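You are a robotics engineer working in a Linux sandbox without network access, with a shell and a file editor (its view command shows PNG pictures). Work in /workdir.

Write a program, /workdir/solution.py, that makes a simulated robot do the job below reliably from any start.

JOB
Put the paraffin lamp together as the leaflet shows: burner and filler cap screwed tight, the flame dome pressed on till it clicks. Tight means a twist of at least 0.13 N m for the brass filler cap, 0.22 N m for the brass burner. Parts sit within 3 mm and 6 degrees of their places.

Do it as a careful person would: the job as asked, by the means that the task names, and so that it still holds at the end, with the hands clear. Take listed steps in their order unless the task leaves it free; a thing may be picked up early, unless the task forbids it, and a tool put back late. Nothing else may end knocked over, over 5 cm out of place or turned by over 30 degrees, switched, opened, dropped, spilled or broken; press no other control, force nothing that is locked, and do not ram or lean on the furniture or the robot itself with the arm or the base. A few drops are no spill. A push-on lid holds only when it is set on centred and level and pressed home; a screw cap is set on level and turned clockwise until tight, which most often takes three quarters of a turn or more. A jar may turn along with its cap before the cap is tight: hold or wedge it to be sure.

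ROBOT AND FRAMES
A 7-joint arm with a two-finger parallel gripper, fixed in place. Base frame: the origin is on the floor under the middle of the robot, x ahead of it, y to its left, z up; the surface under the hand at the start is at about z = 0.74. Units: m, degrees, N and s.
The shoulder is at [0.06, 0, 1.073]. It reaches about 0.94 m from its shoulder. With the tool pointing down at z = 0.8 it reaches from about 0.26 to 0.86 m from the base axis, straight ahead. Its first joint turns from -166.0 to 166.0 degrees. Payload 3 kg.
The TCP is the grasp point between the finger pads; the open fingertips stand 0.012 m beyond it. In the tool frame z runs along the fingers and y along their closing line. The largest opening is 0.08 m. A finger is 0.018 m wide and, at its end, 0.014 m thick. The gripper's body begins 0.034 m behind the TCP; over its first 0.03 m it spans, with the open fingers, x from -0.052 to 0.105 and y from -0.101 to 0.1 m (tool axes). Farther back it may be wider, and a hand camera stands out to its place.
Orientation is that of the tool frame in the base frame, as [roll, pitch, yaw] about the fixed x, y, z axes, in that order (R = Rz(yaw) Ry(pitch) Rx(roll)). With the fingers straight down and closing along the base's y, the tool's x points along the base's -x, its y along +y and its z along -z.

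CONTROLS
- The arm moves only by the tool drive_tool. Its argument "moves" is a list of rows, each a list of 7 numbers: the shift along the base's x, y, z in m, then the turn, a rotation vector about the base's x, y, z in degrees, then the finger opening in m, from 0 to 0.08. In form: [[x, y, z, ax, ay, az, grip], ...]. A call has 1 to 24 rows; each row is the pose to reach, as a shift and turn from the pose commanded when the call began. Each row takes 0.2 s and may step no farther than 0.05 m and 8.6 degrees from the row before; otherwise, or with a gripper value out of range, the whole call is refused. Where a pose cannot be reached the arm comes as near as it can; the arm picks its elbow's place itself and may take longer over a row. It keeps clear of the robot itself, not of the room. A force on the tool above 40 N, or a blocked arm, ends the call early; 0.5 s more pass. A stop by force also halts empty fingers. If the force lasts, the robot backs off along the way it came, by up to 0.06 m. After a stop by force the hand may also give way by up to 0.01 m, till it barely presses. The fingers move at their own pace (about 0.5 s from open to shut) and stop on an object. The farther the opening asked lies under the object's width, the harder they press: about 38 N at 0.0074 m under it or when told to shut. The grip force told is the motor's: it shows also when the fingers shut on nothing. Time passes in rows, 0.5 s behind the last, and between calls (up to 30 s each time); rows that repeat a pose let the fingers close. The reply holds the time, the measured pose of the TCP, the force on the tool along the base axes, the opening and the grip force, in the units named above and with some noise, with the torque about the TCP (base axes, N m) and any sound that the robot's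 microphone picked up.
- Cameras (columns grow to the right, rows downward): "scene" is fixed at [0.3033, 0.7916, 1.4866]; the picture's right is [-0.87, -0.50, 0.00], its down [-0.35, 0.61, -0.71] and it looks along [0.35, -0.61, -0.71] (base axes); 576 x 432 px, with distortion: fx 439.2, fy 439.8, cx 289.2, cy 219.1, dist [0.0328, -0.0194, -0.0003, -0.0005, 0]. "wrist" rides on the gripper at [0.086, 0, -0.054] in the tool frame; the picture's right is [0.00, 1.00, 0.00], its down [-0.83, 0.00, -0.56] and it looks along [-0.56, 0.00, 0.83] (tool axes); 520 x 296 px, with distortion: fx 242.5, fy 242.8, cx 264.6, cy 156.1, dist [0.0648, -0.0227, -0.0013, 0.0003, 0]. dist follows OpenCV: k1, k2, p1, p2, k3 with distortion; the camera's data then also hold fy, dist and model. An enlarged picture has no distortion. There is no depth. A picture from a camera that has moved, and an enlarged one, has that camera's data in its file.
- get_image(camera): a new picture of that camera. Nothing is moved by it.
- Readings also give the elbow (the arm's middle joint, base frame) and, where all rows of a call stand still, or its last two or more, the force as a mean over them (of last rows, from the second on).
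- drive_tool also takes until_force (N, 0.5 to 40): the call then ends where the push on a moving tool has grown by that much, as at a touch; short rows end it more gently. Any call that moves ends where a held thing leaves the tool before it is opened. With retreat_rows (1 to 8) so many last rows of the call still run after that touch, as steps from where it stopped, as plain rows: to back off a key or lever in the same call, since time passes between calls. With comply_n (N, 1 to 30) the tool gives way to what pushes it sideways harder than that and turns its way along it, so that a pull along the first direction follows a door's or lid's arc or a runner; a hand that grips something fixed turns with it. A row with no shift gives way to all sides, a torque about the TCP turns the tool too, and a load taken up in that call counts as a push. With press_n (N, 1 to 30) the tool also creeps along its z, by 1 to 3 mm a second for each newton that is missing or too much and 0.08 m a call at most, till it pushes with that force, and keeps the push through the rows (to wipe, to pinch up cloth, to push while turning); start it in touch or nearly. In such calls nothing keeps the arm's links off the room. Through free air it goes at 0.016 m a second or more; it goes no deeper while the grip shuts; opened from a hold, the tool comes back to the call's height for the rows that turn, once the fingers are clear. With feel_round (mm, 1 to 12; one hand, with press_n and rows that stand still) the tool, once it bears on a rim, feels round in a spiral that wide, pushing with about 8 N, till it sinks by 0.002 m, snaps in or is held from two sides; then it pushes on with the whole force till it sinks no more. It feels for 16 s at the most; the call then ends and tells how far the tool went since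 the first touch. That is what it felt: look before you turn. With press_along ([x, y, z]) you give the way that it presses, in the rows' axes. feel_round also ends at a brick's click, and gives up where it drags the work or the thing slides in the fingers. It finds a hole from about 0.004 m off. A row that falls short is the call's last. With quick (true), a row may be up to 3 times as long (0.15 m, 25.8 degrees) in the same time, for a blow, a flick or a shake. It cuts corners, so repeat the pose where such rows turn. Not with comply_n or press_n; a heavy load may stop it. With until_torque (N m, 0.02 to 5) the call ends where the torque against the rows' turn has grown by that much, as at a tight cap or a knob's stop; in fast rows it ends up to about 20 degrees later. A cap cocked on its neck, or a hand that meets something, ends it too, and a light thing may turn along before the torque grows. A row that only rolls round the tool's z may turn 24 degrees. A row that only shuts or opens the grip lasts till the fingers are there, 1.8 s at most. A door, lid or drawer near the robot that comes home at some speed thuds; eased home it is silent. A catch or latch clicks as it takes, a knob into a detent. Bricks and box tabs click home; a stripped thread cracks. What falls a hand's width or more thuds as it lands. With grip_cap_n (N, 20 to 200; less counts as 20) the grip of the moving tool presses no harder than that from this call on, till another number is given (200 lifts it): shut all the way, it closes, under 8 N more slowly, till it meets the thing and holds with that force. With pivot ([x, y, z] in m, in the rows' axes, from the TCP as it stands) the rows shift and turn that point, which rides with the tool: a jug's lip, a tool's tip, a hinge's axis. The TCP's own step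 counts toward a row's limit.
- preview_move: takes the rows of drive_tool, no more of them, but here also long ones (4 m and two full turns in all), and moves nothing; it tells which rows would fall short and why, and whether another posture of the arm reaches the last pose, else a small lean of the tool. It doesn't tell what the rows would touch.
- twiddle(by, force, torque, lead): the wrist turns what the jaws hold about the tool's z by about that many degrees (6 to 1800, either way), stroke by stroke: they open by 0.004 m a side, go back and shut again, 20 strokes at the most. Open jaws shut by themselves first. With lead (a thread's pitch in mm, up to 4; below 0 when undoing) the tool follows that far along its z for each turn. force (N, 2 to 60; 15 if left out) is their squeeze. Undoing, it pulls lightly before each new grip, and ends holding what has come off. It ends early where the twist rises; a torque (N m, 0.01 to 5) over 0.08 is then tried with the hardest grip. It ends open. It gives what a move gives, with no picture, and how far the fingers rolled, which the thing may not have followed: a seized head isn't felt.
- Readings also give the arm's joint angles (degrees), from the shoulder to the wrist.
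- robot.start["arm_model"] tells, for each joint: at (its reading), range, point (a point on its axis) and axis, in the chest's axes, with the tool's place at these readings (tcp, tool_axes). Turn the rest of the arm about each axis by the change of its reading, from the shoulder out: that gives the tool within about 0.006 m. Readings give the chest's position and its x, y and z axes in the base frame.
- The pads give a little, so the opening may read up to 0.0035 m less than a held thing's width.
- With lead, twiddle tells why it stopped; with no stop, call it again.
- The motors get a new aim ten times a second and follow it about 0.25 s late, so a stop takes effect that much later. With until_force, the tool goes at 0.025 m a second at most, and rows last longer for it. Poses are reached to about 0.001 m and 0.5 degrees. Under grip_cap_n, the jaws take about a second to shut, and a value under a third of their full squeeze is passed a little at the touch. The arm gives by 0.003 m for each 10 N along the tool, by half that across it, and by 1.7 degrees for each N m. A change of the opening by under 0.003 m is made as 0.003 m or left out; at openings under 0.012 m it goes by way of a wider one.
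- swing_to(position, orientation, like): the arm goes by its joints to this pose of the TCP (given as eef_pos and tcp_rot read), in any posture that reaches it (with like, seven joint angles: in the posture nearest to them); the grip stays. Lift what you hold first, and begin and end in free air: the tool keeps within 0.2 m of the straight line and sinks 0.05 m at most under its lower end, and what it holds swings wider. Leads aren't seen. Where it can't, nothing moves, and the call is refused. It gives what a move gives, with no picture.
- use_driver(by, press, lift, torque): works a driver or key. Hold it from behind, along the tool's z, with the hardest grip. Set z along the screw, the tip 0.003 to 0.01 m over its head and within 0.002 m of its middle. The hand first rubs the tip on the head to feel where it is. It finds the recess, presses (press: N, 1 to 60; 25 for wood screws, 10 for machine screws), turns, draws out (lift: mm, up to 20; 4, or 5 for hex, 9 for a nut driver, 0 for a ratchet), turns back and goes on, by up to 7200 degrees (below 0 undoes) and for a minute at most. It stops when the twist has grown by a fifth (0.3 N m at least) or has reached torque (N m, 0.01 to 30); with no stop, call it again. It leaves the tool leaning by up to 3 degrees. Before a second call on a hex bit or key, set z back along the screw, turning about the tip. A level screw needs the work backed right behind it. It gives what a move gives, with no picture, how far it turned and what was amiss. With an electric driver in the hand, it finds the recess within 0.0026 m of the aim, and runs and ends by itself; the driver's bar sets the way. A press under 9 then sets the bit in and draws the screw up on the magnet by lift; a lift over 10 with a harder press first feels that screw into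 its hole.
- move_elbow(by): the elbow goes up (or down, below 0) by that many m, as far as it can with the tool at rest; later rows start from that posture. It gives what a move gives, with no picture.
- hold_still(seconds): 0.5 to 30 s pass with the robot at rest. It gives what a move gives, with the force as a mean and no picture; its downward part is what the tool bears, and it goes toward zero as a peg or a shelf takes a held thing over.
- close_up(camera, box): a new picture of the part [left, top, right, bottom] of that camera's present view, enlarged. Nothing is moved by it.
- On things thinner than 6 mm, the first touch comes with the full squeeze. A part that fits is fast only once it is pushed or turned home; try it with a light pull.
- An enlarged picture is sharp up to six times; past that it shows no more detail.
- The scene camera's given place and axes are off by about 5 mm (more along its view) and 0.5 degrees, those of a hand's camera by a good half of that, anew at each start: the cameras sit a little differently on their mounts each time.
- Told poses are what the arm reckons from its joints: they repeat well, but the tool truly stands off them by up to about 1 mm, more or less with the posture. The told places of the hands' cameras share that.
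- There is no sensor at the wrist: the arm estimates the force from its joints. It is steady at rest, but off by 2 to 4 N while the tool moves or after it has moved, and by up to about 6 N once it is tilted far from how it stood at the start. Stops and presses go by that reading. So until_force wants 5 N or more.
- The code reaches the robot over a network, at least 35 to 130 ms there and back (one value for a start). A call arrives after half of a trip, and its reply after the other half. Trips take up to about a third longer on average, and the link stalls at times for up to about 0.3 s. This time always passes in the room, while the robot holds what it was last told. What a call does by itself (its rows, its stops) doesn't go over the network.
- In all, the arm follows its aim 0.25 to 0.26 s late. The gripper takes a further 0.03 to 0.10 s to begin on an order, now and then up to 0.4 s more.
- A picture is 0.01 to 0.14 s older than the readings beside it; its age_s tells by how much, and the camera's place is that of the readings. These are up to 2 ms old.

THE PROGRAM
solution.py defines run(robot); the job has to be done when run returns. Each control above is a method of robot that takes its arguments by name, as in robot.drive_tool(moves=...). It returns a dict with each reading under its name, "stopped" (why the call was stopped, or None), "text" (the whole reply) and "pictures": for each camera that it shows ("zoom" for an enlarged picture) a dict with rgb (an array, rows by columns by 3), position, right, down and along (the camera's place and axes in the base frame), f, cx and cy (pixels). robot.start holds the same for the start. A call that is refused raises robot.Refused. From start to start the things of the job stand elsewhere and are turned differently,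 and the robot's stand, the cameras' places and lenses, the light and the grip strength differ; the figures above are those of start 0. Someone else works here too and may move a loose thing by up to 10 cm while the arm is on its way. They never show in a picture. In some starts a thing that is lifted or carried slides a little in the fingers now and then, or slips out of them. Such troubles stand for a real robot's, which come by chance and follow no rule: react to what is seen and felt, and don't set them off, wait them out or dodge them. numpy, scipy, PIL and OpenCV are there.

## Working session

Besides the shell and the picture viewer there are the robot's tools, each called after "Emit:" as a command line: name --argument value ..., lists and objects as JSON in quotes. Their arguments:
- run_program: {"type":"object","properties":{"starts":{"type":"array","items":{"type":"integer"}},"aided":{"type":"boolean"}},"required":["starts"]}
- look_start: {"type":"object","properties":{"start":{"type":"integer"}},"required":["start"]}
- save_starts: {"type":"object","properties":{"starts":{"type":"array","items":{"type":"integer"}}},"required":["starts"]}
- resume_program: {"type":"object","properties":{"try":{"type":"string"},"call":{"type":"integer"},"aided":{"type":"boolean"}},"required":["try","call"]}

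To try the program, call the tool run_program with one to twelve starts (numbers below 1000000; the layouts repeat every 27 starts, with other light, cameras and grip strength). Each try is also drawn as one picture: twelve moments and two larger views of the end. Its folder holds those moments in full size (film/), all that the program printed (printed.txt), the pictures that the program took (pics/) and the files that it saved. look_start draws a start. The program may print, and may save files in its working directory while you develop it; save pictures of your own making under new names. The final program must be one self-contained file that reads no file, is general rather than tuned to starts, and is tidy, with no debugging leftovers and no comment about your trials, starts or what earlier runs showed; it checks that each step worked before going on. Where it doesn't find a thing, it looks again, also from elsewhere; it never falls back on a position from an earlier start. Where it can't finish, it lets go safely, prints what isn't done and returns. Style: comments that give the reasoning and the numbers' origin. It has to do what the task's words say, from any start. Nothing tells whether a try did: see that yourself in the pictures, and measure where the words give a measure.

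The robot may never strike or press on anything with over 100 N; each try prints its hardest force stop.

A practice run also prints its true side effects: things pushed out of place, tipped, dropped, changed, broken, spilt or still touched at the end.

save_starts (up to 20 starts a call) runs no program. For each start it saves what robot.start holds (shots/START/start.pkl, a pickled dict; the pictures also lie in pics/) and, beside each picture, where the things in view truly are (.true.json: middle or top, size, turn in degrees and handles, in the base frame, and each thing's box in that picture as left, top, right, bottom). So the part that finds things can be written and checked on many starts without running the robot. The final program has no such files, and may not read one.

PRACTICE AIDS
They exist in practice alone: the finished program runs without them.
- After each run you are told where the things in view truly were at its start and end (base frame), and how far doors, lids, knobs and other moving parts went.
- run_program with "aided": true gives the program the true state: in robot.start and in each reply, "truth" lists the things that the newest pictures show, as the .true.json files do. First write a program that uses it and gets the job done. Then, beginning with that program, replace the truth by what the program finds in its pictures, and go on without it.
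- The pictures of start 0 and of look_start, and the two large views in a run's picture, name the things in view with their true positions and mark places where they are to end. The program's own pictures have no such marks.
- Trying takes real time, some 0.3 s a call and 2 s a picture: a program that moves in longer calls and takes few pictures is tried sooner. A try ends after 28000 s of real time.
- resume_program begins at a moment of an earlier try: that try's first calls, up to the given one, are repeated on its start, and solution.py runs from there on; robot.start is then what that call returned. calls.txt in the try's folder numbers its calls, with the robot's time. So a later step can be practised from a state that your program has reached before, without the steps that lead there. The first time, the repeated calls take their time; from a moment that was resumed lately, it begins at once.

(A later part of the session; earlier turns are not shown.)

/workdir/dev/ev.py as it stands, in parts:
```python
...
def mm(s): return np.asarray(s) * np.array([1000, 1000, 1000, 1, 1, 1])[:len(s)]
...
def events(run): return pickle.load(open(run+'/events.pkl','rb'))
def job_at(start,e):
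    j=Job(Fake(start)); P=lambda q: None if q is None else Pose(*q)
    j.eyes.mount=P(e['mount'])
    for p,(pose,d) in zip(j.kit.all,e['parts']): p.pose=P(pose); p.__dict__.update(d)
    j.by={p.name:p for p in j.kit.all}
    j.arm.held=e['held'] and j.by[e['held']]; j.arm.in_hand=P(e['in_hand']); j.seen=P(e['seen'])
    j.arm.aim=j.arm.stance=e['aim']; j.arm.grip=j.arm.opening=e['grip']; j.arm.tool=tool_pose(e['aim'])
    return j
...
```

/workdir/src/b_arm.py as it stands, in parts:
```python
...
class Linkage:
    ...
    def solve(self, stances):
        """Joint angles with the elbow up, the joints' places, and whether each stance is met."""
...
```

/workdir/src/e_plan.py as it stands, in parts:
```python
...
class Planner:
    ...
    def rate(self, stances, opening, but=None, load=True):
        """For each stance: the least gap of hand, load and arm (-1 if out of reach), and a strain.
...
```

```bash
cd /workdir; cat src/d_find.py; cat dev/hooks.py; cat dev/chaos.py; cat dev/drops.txt; cat dev/ev.py; cat dev/ed.py
```

```text
# ---------------------------------------------------------------------------------------------
# Finding

def best_of(leads):
    return max(leads, key=lambda lead: lead[0], default=(0.0, None))


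class Finder:
    """Finds things by combing the table with their outlines. A lead is a score and a pose."""

    SURE = 0.6   # things mostly score 0.65 to 0.95 where they are, and under 0.55 elsewhere
    FAIR = 0.45  # enough for a thing in shadow or partly hidden, if nothing suits better
    CELL = 0.06  # an outline is drawn once for a square this wide

    def __init__(self, kit, linkage):
        self.kit, self.linkage = kit, linkage
        self.table = self.points(0.01, 0.25, 0.97)
        self.usual = 0  # the clutter on the table before anything was touched

    def points(self, spacing, near, far):
        """Points on the table within these distances of the shoulder."""
        points = grid(span(far + 0.1, spacing), span(far + 0.1, spacing), [TABLE])
        distance = self.linkage.polar(points)[1]
        return points[(distance > near) & (distance < far)]

    def clutter(self, views, but=None):
        """For each point of the table: how rich it is in edges that no known thing explains."""
        others = self.kit.placed(but)
        edges, free = sum(view.clutter(self.table + 0.01 * UP, others) for view in views)
        return edges / (free + 0.5)

    def judge(self, part, pose, views, shift, turns=(0, 0, 0)):
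        """The lead for the part after fitting it within that shift and those turns of the pose."""
        shape, others = part.shape, self.kit.placed(but=part)
        pose, share = fit(shape, pose, Pose(pose.out(shape.middle), pose.R), views,
                          [3 * MM] * 3 + list(turns), [shift, shift, 0, *turns], others)
        along = [scan(shape, pose, pose, view, np.zeros((1, 6)), 1.5 / view.scale(pose.p), others)[0]
                 for view in views]
        score = np.sqrt(share * max(0, *along))
        middle = pose.out(shape.middle)
        if part in self.kit.order and self.kit.off_seat(part, pose)[0] > 0.012:
            score *= all(other.fell or other.gap(middle) > 0 for other in others)  # not inside one
        if not self.kit.sits(part, pose):  # there it is half hidden and mirrors the tank's green
            seen = min(1, 1.2 * max(view.cover(shape, pose, others) for view in views))
            score *= np.sqrt(seen) * max(view.likeness(part, pose, others) for view in views)
        return score, pose

    def rests(self, part, tumbled):
        """Ways in which the thing may stand, with its middle over the origin."""
        kit, shape = self.kit, part.shape
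        if part is kit.board:
            return [Pose(UP * 4 * MM, turn(UP * yaw)) for yaw in range(0, 180, 6)]
        if part is kit.leaflet:  # an A3 sheet that leans back
            facing = self.linkage.polar(kit.tank.pose.p)[0] + span(45, 5)
            return [Pose(UP * 0.131, turn(UP * yaw) @ turn([0, -58, 0])) for yaw in facing]
        if part is kit.cork and not tumbled:  # on the table, or on its board
            return [Pose(UP * 0), Pose(UP * 14 * MM)]
        ways = [(0, 0)]
        if tumbled:  # upside down, on its side, or leaning on something
            yaws = range(0, 360, 30 if shape.reach < 0.025 else 15)
            ways += [(180, 0), *itertools.product(shape.lies, yaws), *itertools.product([30], yaws[::2])]
        turns = [turn(UP * yaw) @ turn([0, tilt, 0]) for tilt, yaw in ways]
        return [Pose(np.r_[-R[:2] @ shape.middle, -(shape.skin @ R[2]).min()], R) for R in turns]

    def spots(self, part, within):
        """The cells of the table within that distance of the thing's last place."""
        kit = self.kit
        spots = self.points(self.CELL, *((0.7, 1.2) if part is kit.leaflet else (0.25, 0.97)))
        if part is kit.board and part.pose is None:  # it carries the cork washer
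            part, within = kit.cork, 0.02
        if part.pose is not None:
            spots = spots[np.linalg.norm((spots - part.middle)[:, :2], axis=1) < within + self.CELL]
        return spots

    def suspects(self, part, views):
        """The cells where a fallen part may lie: where new edges show, and on the tank's top."""
        new = np.maximum(0, self.clutter(views, but=part) - 1.5 * self.usual - 0.01)
        spots = self.spots(part, 2.0)
        distance = np.linalg.norm(spots[:, None] - self.table[new > 0], axis=2)
        amount = np.exp(-(distance / (part.shape.reach + 0.02)) ** 2) @ new[new > 0]
        top = grid([-0.03, 0.03], [-0.03, 0.03], [max(self.kit.filler.seat, self.kit.base[part].seat)])
        dbg('suspects', [(mm(spots[k, :2]), round(amount[k], 1)) for k in np.argsort(-amount)[:4]])
        best = np.argsort(-amount)[:12]
        return np.vstack([spots[best[amount[best] > amount.max() / 4]], self.kit.tank.pose.p + top])

    def comb(self, part, view, spots, tumbled):
        """The five best leads that one view gives for the part around these spots."""
        shape, others = part.shape, self.kit.placed(but=part)
        rests = self.rests(part, tumbled)
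        step = 3 * MM if len(rests) < 3 else max(4 * MM, shape.reach / 25)
        shifts = grid(span(self.CELL / 2, step), span(self.CELL / 2, step), *[[0]] * 4)
        leads = []
        for spot, rest in itertools.product(spots[view.inside(view.project(spots), -30)], rests):
            pose = Pose(spot + rest.p, rest.R)
            score = scan(shape, pose, Pose(pose.p), view, shifts, step)
            leads.append((score.max(), Pose(pose.p + shifts[score.argmax(), :3], rest.R)))
        leads = sorted(leads, key=lambda lead: -lead[0])[:40 + len(leads) // 20]
        leads.sort(key=lambda lead: -lead[0] * view.likeness(part, lead[1])
                   * view.cover(shape, lead[1], others) ** 0.5)
        turns = (0, 0, 3) if isinstance(shape, Slab) else (15 * tumbled, 15 * tumbled, 0)
        return [self.judge(part, pose, [view], step, turns) for _, pose in leads[:5]]

    def find(self, part, views, within, tumbled=False, enough=FAIR):
        """Looks for the thing where it was, then elsewhere; tells if it has been found."""
        def best(leads):
            missed = lambda pose: sum(np.linalg.norm(pose.out(part.shape.middle) - place) < 0.02
                                      for place in part.missed)
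            return best_of((score * (0.75 if missed(pose) else 1), pose) for score, pose in leads)

        places = [part.pose] if part.pose else []
        if part.fell and self.kit.base[part].on_lamp:  # it may have fallen onto its seat
            places.append(Pose(self.kit.seat_of(part) + UP * part.proud))
        leads = [self.judge(part, pose, [view], 12 * MM) for pose in places for view in views]
        if best(leads)[0] < self.SURE and not tumbled:
            spots = self.spots(part, within)
            leads += [lead for view in views for lead in self.comb(part, view, spots, False)]
        elif best(leads)[0] < self.SURE:
            # Among so many poses, a lead only counts if the other views bear it out.
            spots = self.suspects(part, views)
            found = [lead for view in views for lead in self.comb(part, view, spots, True)]
            found.sort(key=lambda lead: -lead[0])
            leads += [self.judge(part, pose, views, 3 * MM, (8, 8, 0)) for _, pose in found[:6]]
        score, pose = best(leads)
        dbg('find', part.name, '%.2f' % score, None if pose is None else (mm(pose.p), round(pose.tilt)), tru(part))
        if score > enough:
            sunk = max(0, TABLE - pose.out(part.shape.skin)[:, 2].min())
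            part.pose = Pose(pose.p + UP * sunk, pose.R)
        return score > enough

    def find_lamp(self, views, within):
        """Finds the tank, and how it is turned: its filler neck stands 53 mm from its axis."""
        kit, tank = self.kit, self.kit.tank
        riders = {part: part.pose for part in kit.all[1:]
                  if part.on_lamp or part.pose and kit.sits(part, part.pose)}
        floor = TABLE if tank.pose is None else tank.pose.p[2]
        for part in riders:
            part.pose = None  # they go wherever the tank has gone
        found = self.find(tank, views, within)
        if found:
            top = kit.cap if kit.cap.on_lamp else kit.filler
            ways, scores = Shape.ring(53 * MM, top.seat, 120)[0], 0
            for view in views:
                pose = self.judge(tank, tank.pose, [view], 12 * MM)[1]
                scores += scan(top.shape, pose, Pose(pose.p), view, np.c_[ways, 0 * ways], 2 * MM)
            tank.pose = Pose(np.r_[tank.pose.p[:2], floor])
            for part, pose in riders.items():
                aside = ways[scores.argmax(), :2] * (part in (kit.filler, kit.red, kit.cap))
                height = pose.p[2] if pose else floor + part.seat
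                riders[part] = Pose(np.r_[tank.pose.p[:2] + aside, height])
            dbg('filler', mm(riders[kit.filler].p), np.sort(scores)[[-1, -8]] * 100)
        for part, pose in riders.items():
            part.pose = pose
        return found

    def settle(self, part, pose, views):
        """The lead after fitting place, height and tilt to close views from two sides."""
        shape, others = part.shape, self.kit.placed(but=part)
        middle = pose.out(shape.middle)
        first, second = sorted(views, key=lambda view: -view.cover(shape, pose, others))
        # One picture fixes the line of sight on which it lies, the other the place on that line.
        sight = Pose(middle, turn(swing(UP, unit(first.camera.p - middle))))
        for pictures, search in (([first], [0.022, 0.022, 0]), (views, [2 * MM, 2 * MM, 0.025])):
            pose = fit(shape, pose, sight, pictures, [3 * MM] * 3 + [0] * 3, search + [0] * 3, others)[0]
        return self.judge(part, pose, views, 1.5 * MM, (15, 15, 0))

    def study(self, part, views):
        """Finds how the part stands from two close views; tells if it is there."""
        shape = part.shape
        leads = [best_of([self.judge(part, part.pose, views, 1.5 * MM, (5, 5, 0)),
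                          self.settle(part, part.pose, views)])]
        if leads[0][0] < self.SURE or part.fell and not self.kit.sits(part, leads[0][1]):
            spot = np.r_[part.middle[:2], max(TABLE, part.skin[:, 2].min())]
            poses = [pose for view in views for _, pose in self.comb(part, view, spot[None], True)[:2]]
            flip = Pose(2 * shape.middle, turn([180, 0, 0]))
            leads += [self.settle(part, pose, views) for pose in poses]
            leads += [self.settle(part, best_of(leads)[1] * flip, views)]
            # A pose that explains more edges wins: a cap's top would also fit over its mouth.
            others = self.kit.placed(but=part)
            count = lambda pose: sum(len(view.outline(shape, pose, others)[0]) for view in views)
            leads = [max(leads, key=lambda lead: (lead[0] - 0.25) * count(lead[1]))]
            if leads[0][1].tilt > 90 and part in (self.kit.red, self.kit.cork):
                leads = [(leads[0][0], leads[0][1] * flip)]  # a washer has no wrong side
        score, pose = leads[0]
        dbg('study', part.name, '%.2f' % score, mm(pose.p), 'moved', mm(pose.p - part.pose.p), 'tilt %.1f' % pose.tilt, tru(part))
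        there = score > (0.42 if shape.glass else 0.5)  # glass shows only faint edges
        if there:
            part.pose = pose
        return there

# ======== development hooks (not part of the program) ========
import pickle, os, sys, time
np.set_printoptions(suppress=True, precision=1, linewidth=200)
_fit = fit
_N = [0]
def _overlay(shape, pose, views, others, text):
    for v in views:
        im = np.ascontiguousarray(v.rgb.copy())
        pts, _ = v.outline(shape, pose, others)
        for u in v.project(pts):
            cv2.circle(im, (int(round(u[0])), int(round(u[1]))), 0, (0, 255, 255), -1)
        cv2.putText(im, text, (4, 14), 0, 0.45, (255, 255, 0), 1)
        os.makedirs('ov', exist_ok=True)
        _N[0] += 1
        cv2.imwrite('ov/%03d.jpg' % _N[0], im[..., ::-1], [1, 88])
def fit(shape, pose, about, views, sigma, search=(0,) * 6, others=()):
    out = _fit(shape, pose, about, views, sigma, search, others)
    f = sys._getframe(1); name = f.f_code.co_name
    if name in ('measure', 'height_left') or name == 'judge' and len(views) == 2 or name == 'fit_held' and not f.f_locals['shift'] > 4e-3 and f.f_locals['shift']:
        _overlay(shape, out[0], views, others, '%d %s %.2f' % (_N[0] + 1, name, out[1]))
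    return out
class Rec:
    def __init__(s, robot):
        s.r = robot; s.start = robot.start; s.Refused = robot.Refused; s.log = [('start', {}, robot.start)]; s.T = {}; s.spent = {}
    def __getattr__(s, name):
        def call(**kw):
            t0 = time.time()
            r = getattr(s.r, name)(**kw)
            key = name + ''.join('/' + k for k in kw if k in ('until_force', 'press_n')); e = s.spent.setdefault(key, [0, 0]); e[0] += 1; e[1] += time.time() - t0
            s.log.append((name, kw, dict(r, pictures={k: dict(p, rgb=None) for k, p in r.get('pictures', {}).items()})))
            extra = [l for l in r['text'].split('\n') if l.split(':')[0] not in KNOWN and 'times; it has' not in l and l != 'taken' and 'changed by as much as was asked' not in l and not (name == 'move_elbow' and 'out of reach' in l)]
            if extra or name in ('twiddle',):
                print('      #%d %s t=%s p=%s F=%s o=%s g=%s | %s' % (len(s.log) - 1, name, r.get('time'), r.get('eef_pos'), r.get('force'), r.get('opening'), r.get('gripper_force'), ' / '.join(extra).replace('; the commanded pose now lies on the row\'s line, as far along as the tool got', '')))
            held = JOB and JOB.arm.held and TN.get(JOB.arm.held.name, JOB.arm.held.name)
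            for t in r.get('truth', []):
                old = s.T.get(t['name'])
                if old and old[1] and t['name'] != held and (np.linalg.norm(np.subtract(old[0]['centre'], t['centre'])) > 0.006 or abs(old[0]['tilt'] - t['tilt']) > 8):
                    print('      #%d MOVED %s %s t%s -> %s t%s, tcp %s t=%s' % (len(s.log) - 1, t['name'], old[0]['centre'], old[0]['tilt'], t['centre'], t['tilt'], r.get('eef_pos'), r.get('time')))
                s.T[t['name']] = t, t['name'] != held
            return r
        return call
KNOWN = {'stops so far', 'time', 'eef_pos', 'tcp_rot', 'force', 'moment', 'opening', 'gripper_force', 'joint angles', 'elbow', "joints allow a turn about the tool's z of", 'chest position', 'chest axes', 'mean force'}
TN = {'tank': 'paraffin lamp tank', 'red washer': 'small red washer', 'filler cap': 'brass filler cap', 'burner': 'brass burner', 'flame dome': 'steel flame dome', 'shade': 'lamp shade'}
def tru(part):
    t = REC.T.get(TN.get(part.name, part.name))
    if not t: return ''
    t = t[0]
    return 'T%s y%.0f t%.0f z%.0f' % (str([round(c * 1000) for c in t['centre'][:2]]).replace(' ', ''), t['yaw'], t['tilt'], t['foot_top_z'][0] * 1000)
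def mm(s):
    return np.asarray(s) * np.array([1000, 1000, 1000, 1, 1, 1])[:len(s)]
class Abort(Exception): pass
BUDGET = 900
def dbg(*a):
    if time.process_time() > BUDGET: raise Abort('cpu budget')
    print('#%d/%d' % (CALL0 + len(REC.log) - 1, _N[0]), *a, flush=True)
KEEP = {'on_lamp', 'fell', 'missed', 'worked', 'fast'}
def checkpoint(job, name):
    P = lambda q: None if q is None else (q.p, q.R)
    st = dict(start=REC.start, usual=job.finder.usual, mount=P(job.eyes.mount), aim=job.arm.aim, grip=job.arm.grip,
              parts=[(P(p.pose), {k: v for k, v in p.__dict__.items() if k in KEEP}) for p in job.kit.all], call=CALL0 + len(REC.log) - 1)
    pickle.dump(st, open('ck_%s.pkl' % name.replace(' ', '_'), 'wb'))
    print('== %s  call %d  t=%s' % (name, st['call'], job.arm.reply['time']))
CK, CALL0, JOB = None, 0, None
def restore(job):
    global JOB
    JOB = job
    if CK is None:
        return False
    P = lambda q: None if q is None else Pose(*q)
    job.eyes.mount = P(CK['mount']); job.finder.usual = CK.get('usual', 0)
    for p, (pose, d) in zip(job.kit.all, CK['parts']):
        p.pose = P(pose); p.__dict__.update(d)
    job.arm.take_over(REC.drive_tool(moves=[[0, 0, 0, 0, 0, 0, CK['grip']]]))
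    job.arm.aim, job.arm.grip = job.arm.aim if CK['aim'] is None else CK['aim'], CK['grip']
    return True
EVENTS = []
_take, _pano = Eyes.take, Eyes.panorama
def _tk(self, *a, **k):
    v = _take(self, *a, **k); v.tag = len(REC.log) - 1; TAKEN.append(v.tag); return v
def _pn(self):
    v = _pano(self); v.tag = TAKEN[-9:]; return v
TAKEN = []
Eyes.take, Eyes.panorama = _tk, _pn
def _event(cls, name):
    f = getattr(cls, name)
    def g(self, *a, **k):
        P = lambda q: None if q is None else (q.p.copy(), q.R)
        enc = lambda x: x.name if isinstance(x, Part) else ('views', [v.tag for v in x]) if isinstance(x, list) and x and isinstance(x[0], View) else x
        j = JOB
        e = dict(kind=name, args=[enc(x) for x in a], kw=k, mount=P(j.eyes.mount), held=j.arm.held and j.arm.held.name, in_hand=P(j.arm.in_hand), seen=P(j.seen),
                 parts=[(P(p.pose), dict(on_lamp=p.on_lamp, fell=p.fell, missed=list(p.missed))) for p in j.kit.all], aim=j.arm.aim, grip=j.arm.grip)
        EVENTS.append(e)
        try:
            return f(self, *a, **k)
        finally:
            e.update(last=TAKEN[-1], truth={n: t[0] for n, t in REC.T.items()}, after=[P(p.pose) for p in j.kit.all])
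    setattr(cls, name, g)
for _c, _n in ((Finder, 'study'), (Finder, 'find'), (Job, 'measure'), (Job, 'check_held')):
    _event(_c, _n)
_run = run
def run(robot):
    global REC, CK, CALL0
    REC = Rec(robot)
    if robot.start['time'] > 0:
        CK = pickle.load(open(open('/workdir/dev/resume.txt').read().strip(), 'rb'))
        REC.start, CALL0 = CK['start'], CK['call']
    t0 = time.time(); c0 = time.process_time()
    try:
        _run(REC)
    except Exception:
        import traceback; print(traceback.format_exc())
    finally:
        print('real %.0f s, cpu %.0f s' % (time.time() - t0, time.process_time() - c0), {k: (v[0], round(v[1])) for k, v in REC.spent.items()})
        import resource; print('real peak MB', resource.getrusage(resource.RUSAGE_SELF).ru_maxrss // 1024)
        pickle.dump(REC.log, open('rec.pkl', 'wb'))
        pickle.dump((REC.start, EVENTS), open('events.pkl', 'wb'))
        print('\n' * 3000)
# dev only: drops parts on purpose, to try the recovery
BUDGET = 1500
DROPS = eval(open('/workdir/dev/drops.txt').read())
_place = Job.place
def _drop(self, part):
    if not DROPS.get(part.name):
        return _place(self, part)
    height, lean = DROPS[part.name].pop(0)
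    arm = self.arm
    spot = self.planner.free_spot(part.middle)
    st = np.array([np.r_[spot + UP * (height + h + arm.in_hand.p[2]), yaw, 0, lean] for yaw in self.planner.yaws(spot, 30) for h in (0, 0.02, 0.04, 0.06)])
    goal = self.planner.choose(st, st[:, 2] * 100, 0.08)
    self.travel(goal)
    arm.held = None; part.drop()
    g = arm.grip
    arm.fingers(min(0.08, arm.opening + 0.02)); self.robot.hold_still(seconds=2); arm.fingers(g)
    dbg('DROPPED', part.name, mm(goal), tru(part))
    raise Trouble('dropped on purpose')
Job.place = _drop
{'filler cap': [(0.06, 70)], 'wick tube': [(0.04, 40)], 'burner': [(0.05, 65)],
 'shade ring': [(0.08, 0)], 'chimney holder': [(0.06, 85)], 'flame dome': [(0.04, 80)], 'glass chimney': [(0.0, 35)]}"""rebuilds a Job offline from a recorded event"""
import sys; sys.path.insert(0,'/workdir/dev')
from off import *
G=load_src(); globals().update(G)
np.set_printoptions(suppress=True,precision=1,linewidth=200)
def mm(s): return np.asarray(s) * np.array([1000, 1000, 1000, 1, 1, 1])[:len(s)]
G['dbg']=lambda *a: print(*a); G['mm']=mm; G['tru']=lambda p:''
class Fake:
    class Refused(Exception): pass
    def __init__(s,start): s.start=start
def events(run): return pickle.load(open(run+'/events.pkl','rb'))
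def job_at(start,e):
    j=Job(Fake(start)); P=lambda q: None if q is None else Pose(*q)
    j.eyes.mount=P(e['mount'])
    for p,(pose,d) in zip(j.kit.all,e['parts']): p.pose=P(pose); p.__dict__.update(d)
    j.by={p.name:p for p in j.kit.all}
    j.arm.held=e['held'] and j.by[e['held']]; j.arm.in_hand=P(e['in_hand']); j.seen=P(e['seen'])
    j.arm.aim=j.arm.stance=e['aim']; j.arm.grip=j.arm.opening=e['grip']; j.arm.tool=tool_pose(e['aim'])
    return j
def views(run,start,e):
    log,zs=run_pics(run)
    R=Rotation.from_euler('xyz',start['tcp_rot'],degrees=True).as_matrix()
    told=Pose(start['eef_pos'],R).inverse()*Eyes.told(start['pictures']['wrist'])
    grey=np.median(start['pictures']['wrist']['rgb'],(0,1)); V={i:(p,op) for i,p,kw,op in zs}
    def get(i,mount=None):
        if isinstance(i,list): return stitch([get(k,mount) for k in i])
        p,op=V[i]; p=dict(p,rgb=np.array(Image.open(p['file']).convert('RGB'))); tool=Eyes.told(p)*told.inverse()
        return View(p,tool*Pose(*(mount or e['mount'])),grey,tool,op)
    return get
def sub(f,old,new):
    s=open(f).read(); assert s.count(old)==1,(f,old,s.count(old))
    open(f,'w').write(s.replace(old,new))
def between(f,a,b,new):
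    s=open(f).read(); assert s.count(a)==1,(a,s.count(a)); i=s.index(a); j=s.index(b,i); open(f,'w').write(s[:i]+new+s[j:])
A,B,C,D,E,F=['/workdir/src/'+n for n in ('a_shapes.py','b_arm.py','c_vision.py','d_find.py','e_plan.py','f_job.py')]
H='/workdir/dev/hooks.py'
```

```bash
cd /workdir; ls runs | tail -8; cat dev/brief.sh dev/show.sh; ls runs/033* | head -40
```

```text
031_start14
031_start8
032_start15
032_start17
032_start19
033_start15
033_start16
033_start18
#!/bin/bash
for d in "$@"; do echo "##### $d"; /workdir/dev/show.sh $d 200 | grep -v " find " | grep -E "felt|tighten|Looking|real|MOVED|heard|lamp|SLID|short|pushed|set down|Stopped|Trace|Error|calibrated|hidden|stopped" | grep -v "grew by the amount" | sed 's/; the commanded pose is now the measured one//'; done
#!/bin/bash
# last run's (or given run's) printed text, compact
d=${1:-$(ls -d /workdir/runs/* | tail -1)}
sed -e 's/  */ /g' -e 's/\[ /[/g' -e 's/ \]/]/g' $d/printed.txt | grep -v "^$" | cut -c1-${2:-190}
runs/033_start15:
calls.txt
ck_burner.pkl
ck_cork_washer.pkl
ck_down_filler_cap.pkl
ck_filler_cap.pkl
ck_red_washer.pkl
ck_wick_tube.pkl
events.pkl
film
film.png
ov
pics
printed.txt
rec.pkl
solution.py

runs/033_start16:
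calls.txt
ck_down_filler_cap.pkl
ck_filler_cap.pkl
ck_red_washer.pkl
ck_wick_tube.pkl
events.pkl
film
film.png
ov
pics
printed.txt
rec.pkl
solution.py

runs/033_start18:
calls.txt
ck_burner.pkl
ck_chimney_holder.pkl
ck_cork_washer.pkl
ck_down_burner.pkl
ck_down_filler_cap.pkl
ck_filler_cap.pkl
```

```bash
cd /workdir; dev/show.sh runs/033_start16 230 | grep -v " find " | sed -n '/== wick/,$p' | head -70
```

```text
== wick tube call 306 t=372.8
#314/91 study wick tube 0.84 [461.8 242.2 739.] moved [-0.6 -0.6 -1.] tilt 0.2 T[462,242] y141 t0 z740
#314/91 grasp wick tube [462.2 242.4 798.2 21.1 0. 8.]
#317/92 measure wick tube [461.7 242.4 738.9] moved [-0.2 0.1 -0.] share 0.87 T[462,242] y141 t0 z740
#322/93 measure wick tube [461.7 242.3 738.8] moved [0. -0.1 0.] share 0.87 T[462,242] y141 t0 z740
#323/93 gripped 12.0 22.2 [-0.3 -0.2 -0.5 0.3 0.2 0.]
#325/94 measure wick tube [462.1 243.3 738.8] moved [0.4 1.1 -0.] share 0.49 T[462,243] y142 t1 z740
#325/94 in hand [-8. 0.5 58.1] seen [0.8 0.8 -0.7] [-0.7 -0.3 -0.1]
#328/95 held wick tube [0.1 -0. -0.1] [0.1 -0. 0.] share 0.90 was 0.90 o 12.0 [461.4 243.3] 769.0 T[462,243] y142 t1 z770
#332/95 DROPPED wick tube [449.5 244.5 838.1 12.1 0. 40.] T[507,256] y106 t82 z731
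Looking again: dropped on purpose.
#370/95 filler [788.6 126.6 819.3] [237.4 16.4]
#371/95 suspects [(array([540., 240.]), np.float64(6.8)), (array([480., 240.]), np.float64(6.6)), (array([540., 300.]), np.float64(5.1)), (array([480., 300.]), np.float64(4.3))]
#378/109 study wick tube 0.72 [470. 249.6 744.7] moved [-0.4 0.6 -0.8] tilt 82.6 T[507,256] y106 t82 z731
#378/109 grasp wick tube [524.5 260.8 754.9 191.6 0. 0.]
#382/110 measure wick tube [469.9 249.4 745.2] moved [-0.5 -0.3 -0.] share 0.84 T[507,256] y106 t82 z731
#387/111 measure wick tube [470. 249.1 745.2] moved [-0.1 -0.3 -0.] share 0.86 T[507,256] y106 t82 z731
#388/111 gripped 11.0 16.1 [-0.1 0.1 0.2 -0. -0.2 0.2]
#390/111 in hand [-54.8 6.2 12.] seen [-0.1 0. -0.1] [-0. -0.1 -0.]
#393/112 held wick tube [-0.2 -0. 0.2] [0. 0. 0.] share 0.80 was 0.78 o 11.0 [507.1 253.5] 773.5 T[506,257] y105 t83 z761
#393/112 set down wick tube [462.9 258.2 796.2 162.1 -6.3 81.7]
#398/112 released tilt 0.3 over 0.1 T[466,259] y104 t5 z739
#407/126 study wick tube 0.81 [466.3 262.9 739.] moved [-0.6 7.9 -1.1] tilt 0.2 T[467,262] y104 t0 z740
#407/126 grasp wick tube [466.3 262.9 797. -7.1 -0. 0.]
#410/127 measure wick tube [466.2 262.7 738.7] moved [-0.2 -0.2 -0.] share 0.90 T[467,262] y104 t0 z740
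#415/128 measure wick tube [466.2 263. 738.8] moved [0.1 0.3 -0.] share 0.89 T[467,262] y104 t0 z740
#416/128 gripped 12.0 21.3 [-0.2 -0.3 -0.1 0.1 -0. 0.]
#417/129 measure wick tube [466.3 263.3 738.8] moved [0.1 0.3 0.] share 0.86 T[467,262] y104 t0 z740
#417/129 in hand [-0.2 0.6 57.7] seen [0.7 -0. -1.1] [0. -0.6 -0.]
#420/130 held wick tube [1.4 0.5 -3.] [-0.5 4.3 0.] share 0.70 was 0.36 o 11.0 [466.6 263.] 768.7 T[467,263] y95 t1 z746
#420/130 SLID
#423/131 held wick tube [5.3 -0. -1.7] [0.4 5.4 -0.1] share 0.52 was 0.30 o 7.5 [743.9 97.7] 857.3 T[735,92] y145 t15 z825
#423/131 SLID
#424/132 measure burner neck [743.6 98.5 819.1] moved [-0.5 0.8 -0.] share 0.53 
Looking again: the wick tube met something on its way down.
#427/133 held wick tube [1.1 0.4 0.1] [-0.2 0.9 0.] share 0.51 was 0.39 o 7.5 [743.8 97.2] 848.7 T[735,90] y145 t20 z817
#428/133 set down wick tube [468.6 256.9 793.5 192.1 0. -10.]
 #429 drive_tool t=506.7 p=[0.6616, 0.1671, 0.8891] F=[-1.4, 0.3, 0.4] o=0.0063 g=0.1 | stopped in row 8: the held thing left the tool; the commanded pose is now the measured one
Looking again: the wick tube slipped out of the fingers.
#466/133 filler [788. 126. 819.3] [235.3 16.6]
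#467/133 suspects [(array([540., 240.]), np.float64(8.2)), (array([600., 240.]), np.float64(7.4)), (array([540., 300.]), np.float64(7.1)), (array([600., 300.]), np.float64(6.2))]
#473/147 study wick tube 0.73 [529.3 269.8 744.8] moved [-0.6 0.8 -1.1] tilt 82.5 T[567,263] y-97 t82 z732
#473/147 grasp wick tube [584.8 260.6 755.1 -9.4 -0. 4.]
#476/148 measure wick tube [529.3 269.9 744.7] moved [-0. 0.2 0.] share 0.88 T[567,263] y-97 t82 z732
#480/149 measure wick tube [529.3 269.8 745.] moved [0.3 -0.1 0.] share 0.78 T[567,263] y-97 t82 z732
#481/149 gripped 11.2 16.6 [-0.2 0.1 0.3 -0.1 0.3 -0.3]
#482/149 in hand [56.1 0.6 13.6] seen [0. 0. -0.] [-0. 0. 0.]
#485/150 held wick tube [-0.4 0. 0.4] [0. -0.1 -0.] share 0.89 was 0.86 o 11.2 [565.6 264.8] 775.5 T[567,264] y-98 t83 z762
#485/150 set down wick tube [474.3 278.8 836.4 74.1 0. -75.]
Looking again: there is no clear way for the arm.
#486/151 held wick tube [-0.3 0. 0.3] [0. -0.1 -0.] share 0.85 was 0.86 o 11.2 [565.6 264.8] 775.5 T[567,264] y-98 t83 z762
#486/151 set down wick tube [474.3 278.8 836.4 74.1 0. -75.]
Looking again: there is no clear way for the arm.
#487/152 held wick tube [-0.4 0.1 0.4] [-0. -0.1 0.] share 0.85 was 0.86 o 11.2 [565.6 264.8] 775.5 T[567,264] y-98 t83 z762
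#487/152 set down wick tube [474.3 278.8 836.4 74.1 0. -75.]
Looking again: there is no clear way for the arm.
#488/153 held wick tube [-0.4 0.1 0.4] [-0. -0.1 -0.] share 0.86 was 0.84 o 11.2 [565.6 264.8] 775.5 T[567,264] y-98 t83 z762
#488/153 set down wick tube [474.3 278.8 836.4 74.1 0. -75.]
Looking again: there is no clear way for the arm.
#489/154 held wick tube [-0.5 0.1 0.4] [-0. -0.2 0.] share 0.86 was 0.86 o 11.2 [565.6 264.8] 775.5 T[567,264] y-98 t83 z762
#489/154 set down wick tube [474.3 278.8 836.4 74.1 0. -75.]
Looking again: there is no clear way for the arm.
#490/155 held wick tube [-0.6 0.1 0.5] [-0. -0.2 0.] share 0.85 was 0.84 o 11.2 [565.6 264.8] 775.5 T[567,264] y-98 t83 z762
#490/155 set down wick tube [474.3 278.8 836.4 74.1 0. -75.]
Looking again: there is no clear way for the arm.
#491/156 held wick tube [-0.6 0.1 0.5] [-0. -0.2 0.] share 0.87 was 0.84 o 11.2 [565.6 264.8] 775.5 T[567,264] y-98 t83 z762
#491/156 set down wick tube [474.3 278.8 836.4 74.1 0. -75.]
Looking again: there is no clear way for the arm.
#492/157 held wick tube [-0.7 0.1 0.6] [-0. -0.2 0.] share 0.85 was 0.84 o 11.2 [565.6 264.8] 775.5 T[567,264] y-98 t83 z762
#492/157 set down wick tube [474.3 278.8 836.4 74.1 0. -75.]
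```

```bash
cd /workdir; dev/show.sh runs/033_start15 230 | grep -v " find " | sed -n '/== burner/,$p' | head -40
```

```text
== burner call 534 t=597.4
#539/164 study burner 0.81 [417. 306.1 738.6] moved [-0. 0.5 -1.4] tilt 0.1 T[417,306] y105 t0 z740
#539/164 grasp burner [417. 306.1 773.1 40.6 0. 0.]
#542/165 measure burner [417.1 306.1 738.6] moved [0. -0. -0.] share 0.83 T[417,306] y105 t0 z740
#547/166 measure burner [417.1 306. 738.5] moved [-0.1 -0.2 -0.] share 0.89 T[417,306] y105 t0 z740
#548/166 gripped 27.5 28.5 [0.1 -0.5 0.3 -0.2 -0.1 0.2]
#550/167 measure burner [417.3 305.6 738.5] moved [0.2 -0.3 -0.] share 0.88 T[418,306] y106 t0 z740
#550/167 in hand [0.1 -0.1 34.2] seen [-0.2 -0.1 0.2] [0.2 0.1 0.]
#553/168 held burner [0.1 -0. -0.] [-0. 0.1 0.] share 0.87 was 0.84 o 27.5 [417.5 305.5] 769.2 T[418,306] y106 t0 z770
#558/168 DROPPED burner [355. 299. 824.2 85.4 0. 65.] T[356,307] y-172 t119 z727
Looking again: dropped on purpose.
#595/168 filler [692.3 224.3 818.6] [193.1 34.1]
#596/168 suspects [(array([360., 300.]), np.float64(6.0)), (array([360., 360.]), np.float64(2.3)), (array([300., 300.]), np.float64(1.8)), (array([420., 300.]), np.float64(1.5))]
#602/182 study burner 0.76 [354.2 291.5 766.4] moved [0.2 1.1 -1.8] tilt 119.0 T[356,307] y-172 t119 z727
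#602/182 grasp burner [356.6 320.9 753.5 265.4 0. -24.]
#606/183 measure burner [354.1 291.5 766.8] moved [-0.2 -0.5 0.] share 0.87 T[356,307] y-172 t119 z727
#611/184 measure burner [353.9 291.5 766.8] moved [-0.2 0. -0.] share 0.72 T[356,307] y-172 t119 z727
#612/184 gripped 27.2 28.0 [0.1 0.5 0.7 -0.1 0. -0.]
#614/184 in hand [-32.5 0.9 1.6] seen [-0.1 -0. 0.2] [0. 0.2 0.]
#617/185 held burner [-0.2 -0. -0.2] [-0. -0.4 0.] share 0.80 was 0.72 o 27.2 [356.1 305.4] 795.7 T[356,306] y-171 t118 z756
#617/185 set down burner [358.5 299.5 780.3 175.5 0. 65.]
Looking again: there is no clear way for the arm.
#618/186 held burner [0. -0. -0.5] [-0. -0.6 -0.] share 0.82 was 0.76 o 27.2 [356.1 305.4] 795.7 T[356,306] y-171 t118 z756
#618/186 set down burner [358.5 299.5 780.3 175.5 0. 65.]
Looking again: there is no clear way for the arm.
#619/187 held burner [0.1 0. -0.4] [-0. -0.4 0.] share 0.84 was 0.68 o 27.2 [356.1 305.4] 795.7 T[356,306] y-171 t118 z756
#619/187 SLID
#619/187 set down burner [358.8 299.5 780.2 175.5 0. 65.]
Looking again: there is no clear way for the arm.
#620/188 held burner [0.3 -0. -0.5] [-0. -0.5 -0.] share 0.85 was 0.84 o 27.2 [355.4 305.4] 795.9 T[356,306] y-171 t118 z756
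#620/188 set down burner [358.8 299.5 780.2 175.5 0. 65.]
Looking again: there is no clear way for the arm.
#621/189 held burner [0.3 -0. -0.4] [-0. -0.4 -0.] share 0.85 was 0.85 o 27.2 [355.4 305.4] 795.9 T[356,306] y-171 t118 z756
#621/189 set down burner [358.8 299.5 780.2 175.5 0. 65.]
Looking again: there is no clear way for the arm.
#622/190 held burner [0.2 0. -0.3] [-0. -0.3 -0.] share 0.81 was 0.83 o 27.2 [355.4 305.4] 795.9 T[356,306] y-171 t118 z756
#622/190 set down burner [358.8 299.5 780.2 175.5 0. 65.]
Looking again: there is no clear way for the arm.
#623/191 held burner [0.9 -0. -1.2] [-0. -1.1 0.] share 0.82 was 0.80 o 27.2 [355.4 305.4] 795.9 T[356,306] y-171 t118 z756
#623/191 set down burner [358.8 299.5 780.2 175.5 0. 65.]
```

```bash
cd /workdir; cat dev/off.py; cat > dev/t_route.py <<'EOF'
import sys; sys.path.insert(0,'/workdir/dev')
from ev import *
for run,goal in (('runs/033_start15',[358.5,299.5,780.3+40,175.5,0,65]),('runs/033_start16',[474.3,278.8,836.4+40,74.1,0,-75])):
    start,E=events(run); e=[e for e in E if e['kind']=='check_held'][-1]
    j=job_at(start,e); goal=np.array(goal)/[1000,1000,1000,1,1,1]
    s=j.arm.aim; print(run,mm(s),mm(goal))
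    for up in (0,0.1,0.2):
        path=np.linspace(s,goal,12); path[:,2]+=up
        ang,pts,met=j.arm.linkage.solve(path); gaps,strain=j.planner.rate(path,j.arm.opening)
        print(up); print(np.c_[mm(path.T.T[0])*0+path*[1000,1000,1000,1,1,1],ang,met,gaps*1000])
print(j.arm.linkage.range)
EOF
python dev/t_route.py
```

```text
"""offline access to the program's classes and to a run's pictures"""
import glob, pickle, json, os, sys
import numpy as np
from PIL import Image
G={}
def load_src():
    src=''.join(open(f).read() for f in sorted(glob.glob('/workdir/src/*.py')))
    exec(compile(src,'SRC','exec'),G); return G
def run_pics(run):
    """[(call, picture dict with rgb, kw, opening)]"""
    log=pickle.load(open(run+'/rec.pkl','rb'))
    files=sorted(glob.glob(run+'/pics/*_zoom.png'),key=lambda f:int(os.path.basename(f).split('_')[0]))
    zs=[];op=0.08
    for i,(n,kw,r) in enumerate(log):
        op=r.get('opening',op)
        if n=='close_up': zs.append((i,r['pictures']['zoom'],kw,op))
    assert len(files)==len(zs),(len(files),len(zs))
    for f,z in zip(files,zs): z[1]['file']=f
    return log,zs
runs/033_start15 [356.5 320.8 783.9 265.4   0.  -24. ] [358.5 299.5 820.3 175.5   0.   65. ]
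0
[[  356.5   320.8   783.9   265.4     0.    -24.     51.3    23.6    -0.5   133.6   -18.9    44.5  -198.4     1.     25.4]
 [  356.7   318.9   787.2   257.2     0.    -15.9    48.9    20.7    -0.4   138.6   -12.9    35.4  -197.2     1.     22. ]
 [  356.9   316.9   790.5   249.      0.     -7.8    47.3    18.2    -0.2   143.9    -6.7    25.3  -195.7     1.     18. ]
 [  357.1   315.    793.8   240.9     0.      0.3    46.7    16.6     0.    149.1     0.3    14.   -194.4     0.  -1000. ]
 [  357.3   313.    797.1   232.7     0.      8.4    46.7    16.2     1.4   153.8     9.5     1.7  -194.2     0.  -1000. ]
 [  357.4   311.1   800.4   224.5     0.     16.5    48.4    17.4    -1.4   157.8     1.5   -11.6  -178.9     0.  -1000. ]
 [  357.6   309.2   803.7   216.4     0.     24.5    57.3    20.4    -6.3   160.4    10.    -24.7  -174.5     0.  -1000. ]
 [  357.8   307.2   807.    208.2     0.     32.6    50.7    15.8    -7.    143.2  -146.4    12.4   -18.6     0.  -1000. ]
 [  358.    305.3   810.4   200.      0.     40.7    50.2    13.3    -3.4   148.6  -138.     25.2   -17.6     1.     64.6]
 [  358.1   303.4   813.7   191.8     0.     48.8    54.6    12.8    -2.8   151.9  -128.7    37.6   -15.3     1.     58.8]
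 [  358.3   301.4   817.    183.7     0.     56.9    60.     14.5    -2.3   152.9  -118.     49.7   -13.1     1.     53.3]
 [  358.5   299.5   820.3   175.5     0.     65.     65.5    18.     -1.9   151.3  -106.6    60.9   -11.2     1.     48.3]]
0.1
[[  356.5   320.8   883.9   265.4     0.    -24.     52.      9.7    -0.3   134.7   -15.6    56.9  -202.7     0.  -1000. ]
 [  356.7   318.9   887.2   257.2     0.    -15.9    49.5     6.     -0.2   139.4    -9.8    49.1  -200.6     1.     43. ]
 [  356.9   316.9   890.5   249.      0.     -7.8    47.6     2.4    -0.1   144.8    -4.4    40.2  -197.9     1.     49.2]
 [  357.1   315.    893.8   240.9     0.      0.3    46.7    -0.7     0.    150.3     0.1    30.1  -194.3     1.     61.2]
 [  357.3   313.    897.1   232.7     0.      8.4    46.6    -3.1     0.    155.8     2.7    19.   -188.6     1.     78. ]
 [  357.4   311.1   900.4   224.5     0.     16.5    45.8    -4.1    -0.    160.8    -3.1     6.9  -175.6     0.  -1000. ]
 [  357.6   309.2   903.7   216.4     0.     24.5    32.7    -2.5     2.4   158.2   -64.9    -0.7  -116.1     0.  -1000. ]
 [  357.8   307.2   907.    208.2     0.     32.6    37.7    -2.6    -0.5   152.   -110.      5.2   -62.3     0.  -1000. ]
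 [  358.    305.3   910.4   200.      0.     40.7    43.6    -5.3    -1.1   154.4  -117.     16.4   -44.7     1.    113.3]
 [  358.1   303.4   913.7   191.8     0.     48.8    49.7    -6.8    -1.1   157.3  -113.9    29.7   -36.9     1.    117.5]
 [  358.3   301.4   917.    183.7     0.     56.9    56.6    -6.     -1.    158.6  -107.5    43.8   -31.6     1.    118.3]
 [  358.5   299.5   920.3   175.5     0.     65.     63.4    -2.4    -0.9   157.5   -99.7    57.9   -27.3     1.    115.5]]
0.2
[[  356.5   320.8   983.9   265.4     0.    -24.     52.6    -0.9    -0.2   131.1   -13.6    70.8  -206.1     0.  -1000. ]
 [  356.7   318.9   987.2   257.2     0.    -15.9    49.9    -5.     -0.1   135.4    -8.1    64.   -202.9     0.  -1000. ]
 [  356.9   316.9   990.5   249.      0.     -7.8    47.9    -9.3    -0.    140.6    -3.4    56.1  -199.1     1.    140.6]
 [  357.1   315.    993.8   240.9     0.      0.3    46.7   -13.7     0.    146.3     0.1    47.2  -194.3     1.    142.8]
 [  357.3   313.    997.1   232.7     0.      8.4    46.3   -17.7     0.    152.1     1.5    37.3  -187.6     1.    146.8]
 [  357.4   311.1  1000.4   224.5     0.     16.5    46.3   -20.9    -0.    157.7    -1.1    26.8  -177.2     1.    150.6]
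 [  357.6   309.2  1003.7   216.4     0.     24.5    45.3   -22.9     0.    162.4   -13.1    16.7  -159.3     1.    156. ]
 [  357.8   307.2  1007.    208.2     0.     32.6    41.    -23.5     0.6   163.8   -41.9    10.4  -127.1     0.  -1000. ]
 [  358.    305.3  1010.4   200.      0.     40.7    40.4   -23.8     0.8   161.3   -74.5    13.8   -89.4     0.  -1000. ]
 [  358.1   303.4  1013.7   191.8     0.     48.8    46.5   -24.6     0.3   160.6   -88.1    25.5   -67.3     1.    159.4]
 [  358.3   301.4  1017.    183.7     0.     56.9    54.4   -23.9     0.1   160.6   -91.     40.5   -55.      1.    159.9]
 [  358.5   299.5  1020.3   175.5     0.     65.     62.    -20.5     0.    159.4   -89.6    56.2   -46.5     1.    157.5]]
runs/033_start16 [584.9 260.7 785.   -9.5   0.    4.1] [474.3 278.8 876.4  74.1   0.  -75. ]
0
[[  584.9   260.7   785.     -9.5     0.      4.1    25.9    34.3     0.2   115.6     4.2    33.5    32.      1.      2. ]
 [  574.8   262.4   793.4    -1.9     0.     -3.1    27.2    31.     -0.2   122.2    -3.4    24.1    32.      1.     12.8]
 [  564.8   264.    801.7     5.7     0.    -10.3    27.8    28.3    -0.9   128.3   -13.5    14.1    34.1     0.  -1000. ]
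 [  554.7   265.7   810.     13.3     0.    -17.5    28.3    26.7    -3.6   132.9   -30.5     3.9    42.2     0.  -1000. ]
 [  544.7   267.3   818.3    20.9     0.    -24.7    40.     26.3    -9.3   139.6     4.1    -9.9     7.4     0.  -1000. ]
 [  534.6   268.9   826.6    28.5     0.    -31.9    31.2    26.3    -1.4   143.7     0.6   -21.9     1.      0.  -1000. ]
 [  524.6   270.6   834.9    36.1     0.    -39.1    21.3    27.9     5.9   146.6    -7.2   -33.1    -3.2     0.  -1000. ]
 [  514.5   272.2   843.2    43.7     0.    -46.3    -9.     35.6    35.3   148.9    -2.8   -41.    -27.7     0.  -1000. ]
 [  504.5   273.9   851.5    51.3     0.    -53.4    25.2    15.9     4.3   138.7   145.3    30.4  -163.6     1.     49.7]
 [  494.4   275.5   859.8    58.9     0.    -60.6    23.1    14.4     3.4   143.2   136.7    42.3  -163.3     1.     46.3]
 [  484.4   277.2   868.1    66.5     0.    -67.8    19.8    14.5     2.7   145.8   127.9    54.   -163.8     1.     44. ]
 [  474.3   278.8   876.4    74.1     0.    -75.     16.2    16.2     2.2   146.3   118.8    65.3  -164.5     1.     43. ]]
0.1
[[  584.9   260.7   885.     -9.5     0.      4.1    25.8    22.5     0.1   116.8     3.4    44.1    32.9     1.     87.2]
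 [  574.8   262.4   893.4    -1.9     0.     -3.1    27.3    18.4    -0.1   123.4    -2.5    35.4    31.1     1.     97.5]
 [  564.8   264.    901.7     5.7     0.    -10.3    28.1    14.8    -0.3   130.     -8.6    25.9    29.5     1.    106.5]
 [  554.7   265.7   910.     13.3     0.    -17.5    28.     11.8    -0.5   136.1   -15.3    15.6    28.3     1.    116. ]
 [  544.7   267.3   918.3    20.9     0.    -24.7    27.1     9.8    -1.1   141.3   -23.8     4.7    28.4     0.  -1000. ]
 [  534.6   268.9   926.6    28.5     0.    -31.9    34.2     8.8    -3.3   147.1     6.3    -7.8    -3.9     0.  -1000. ]
 [  524.6   270.6   934.9    36.1     0.    -39.1    19.5     9.3     4.6   150.    -22.2   -19.1    11.1     0.  -1000. ]
 [  514.5   272.2   943.2    43.7     0.    -46.3    31.6     5.4     3.4   135.    135.9     8.7  -142.5     0.  -1000. ]
 [  504.5   273.9   951.5    51.3     0.    -53.4    30.1     1.4     2.3   141.    132.5    20.6  -145.9     1.    149.7]
 [  494.4   275.5   959.8    58.9     0.    -60.6    27.     -1.3     1.9   145.8   127.1    33.1  -147.8     1.    146.3]
 [  484.4   277.2   968.1    66.5     0.    -67.8    23.     -2.2     1.5   148.9   120.8    46.1  -149.3     1.    144. ]
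 [  474.3   278.8   976.4    74.1     0.    -75.     18.7    -1.2     1.3   150.2   114.2    59.1  -150.9     1.    143. ]]
0.2
[[  584.9   260.7   985.     -9.5     0.      4.1    25.7    13.4     0.1   113.5     2.8    56.4    33.6     1.    187.2]
 [  574.8   262.4   993.4    -1.9     0.     -3.1    27.4     8.7    -0.1   120.2    -2.     48.3    30.5     1.    197.5]
 [  564.8   264.   1001.7     5.7     0.    -10.3    28.4     4.2    -0.1   127.     -6.1    39.4    27.      1.    204.1]
 [  554.7   265.7  1010.     13.3     0.    -17.5    28.8     0.2    -0.2   133.6    -9.2    29.7    22.6     1.    207.1]
 [  544.7   267.3  1018.3    20.9     0.    -24.7    28.7    -3.2    -0.1   139.8    -9.7    19.2    16.1     1.    210.9]
 [  534.6   268.9  1026.6    28.5     0.    -31.9    29.3    -5.7    -0.    145.5    -2.5     8.4     3.1     0.  -1000. ]
 [  524.6   270.6  1034.9    36.1     0.    -39.1    36.7    -7.     -0.9   147.8    37.1     0.2   -37.4     0.  -1000. ]
 [  514.5   272.2  1043.2    43.7     0.    -46.3    39.9    -7.9    -0.7   141.7    90.7     3.2   -94.      0.  -1000. ]
 [  504.5   273.9  1051.5    51.3     0.    -53.4    35.7   -11.1     0.    142.6   107.     13.   -116.8     0.  -1000. ]
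 [  494.4   275.5  1059.8    58.9     0.    -60.6    31.1   -14.3     0.3   145.8   110.     25.4  -126.2     1.    240.9]
 [  484.4   277.2  1068.1    66.5     0.    -67.8    26.1   -15.9     0.4   148.6   108.9    39.   -131.2     1.    241.4]
 [  474.3   278.8  1076.4    74.1     0.    -75.     21.1   -15.6     0.3   150.    106.3    53.2  -134.8     1.    235.8]]
[[-164.  164.]
 [ -99.   99.]
 [-164.  164.]
 [   6.  174.]
 [-164.  164.]
 [ -33.  179.]
 [-209.  119.]]
```

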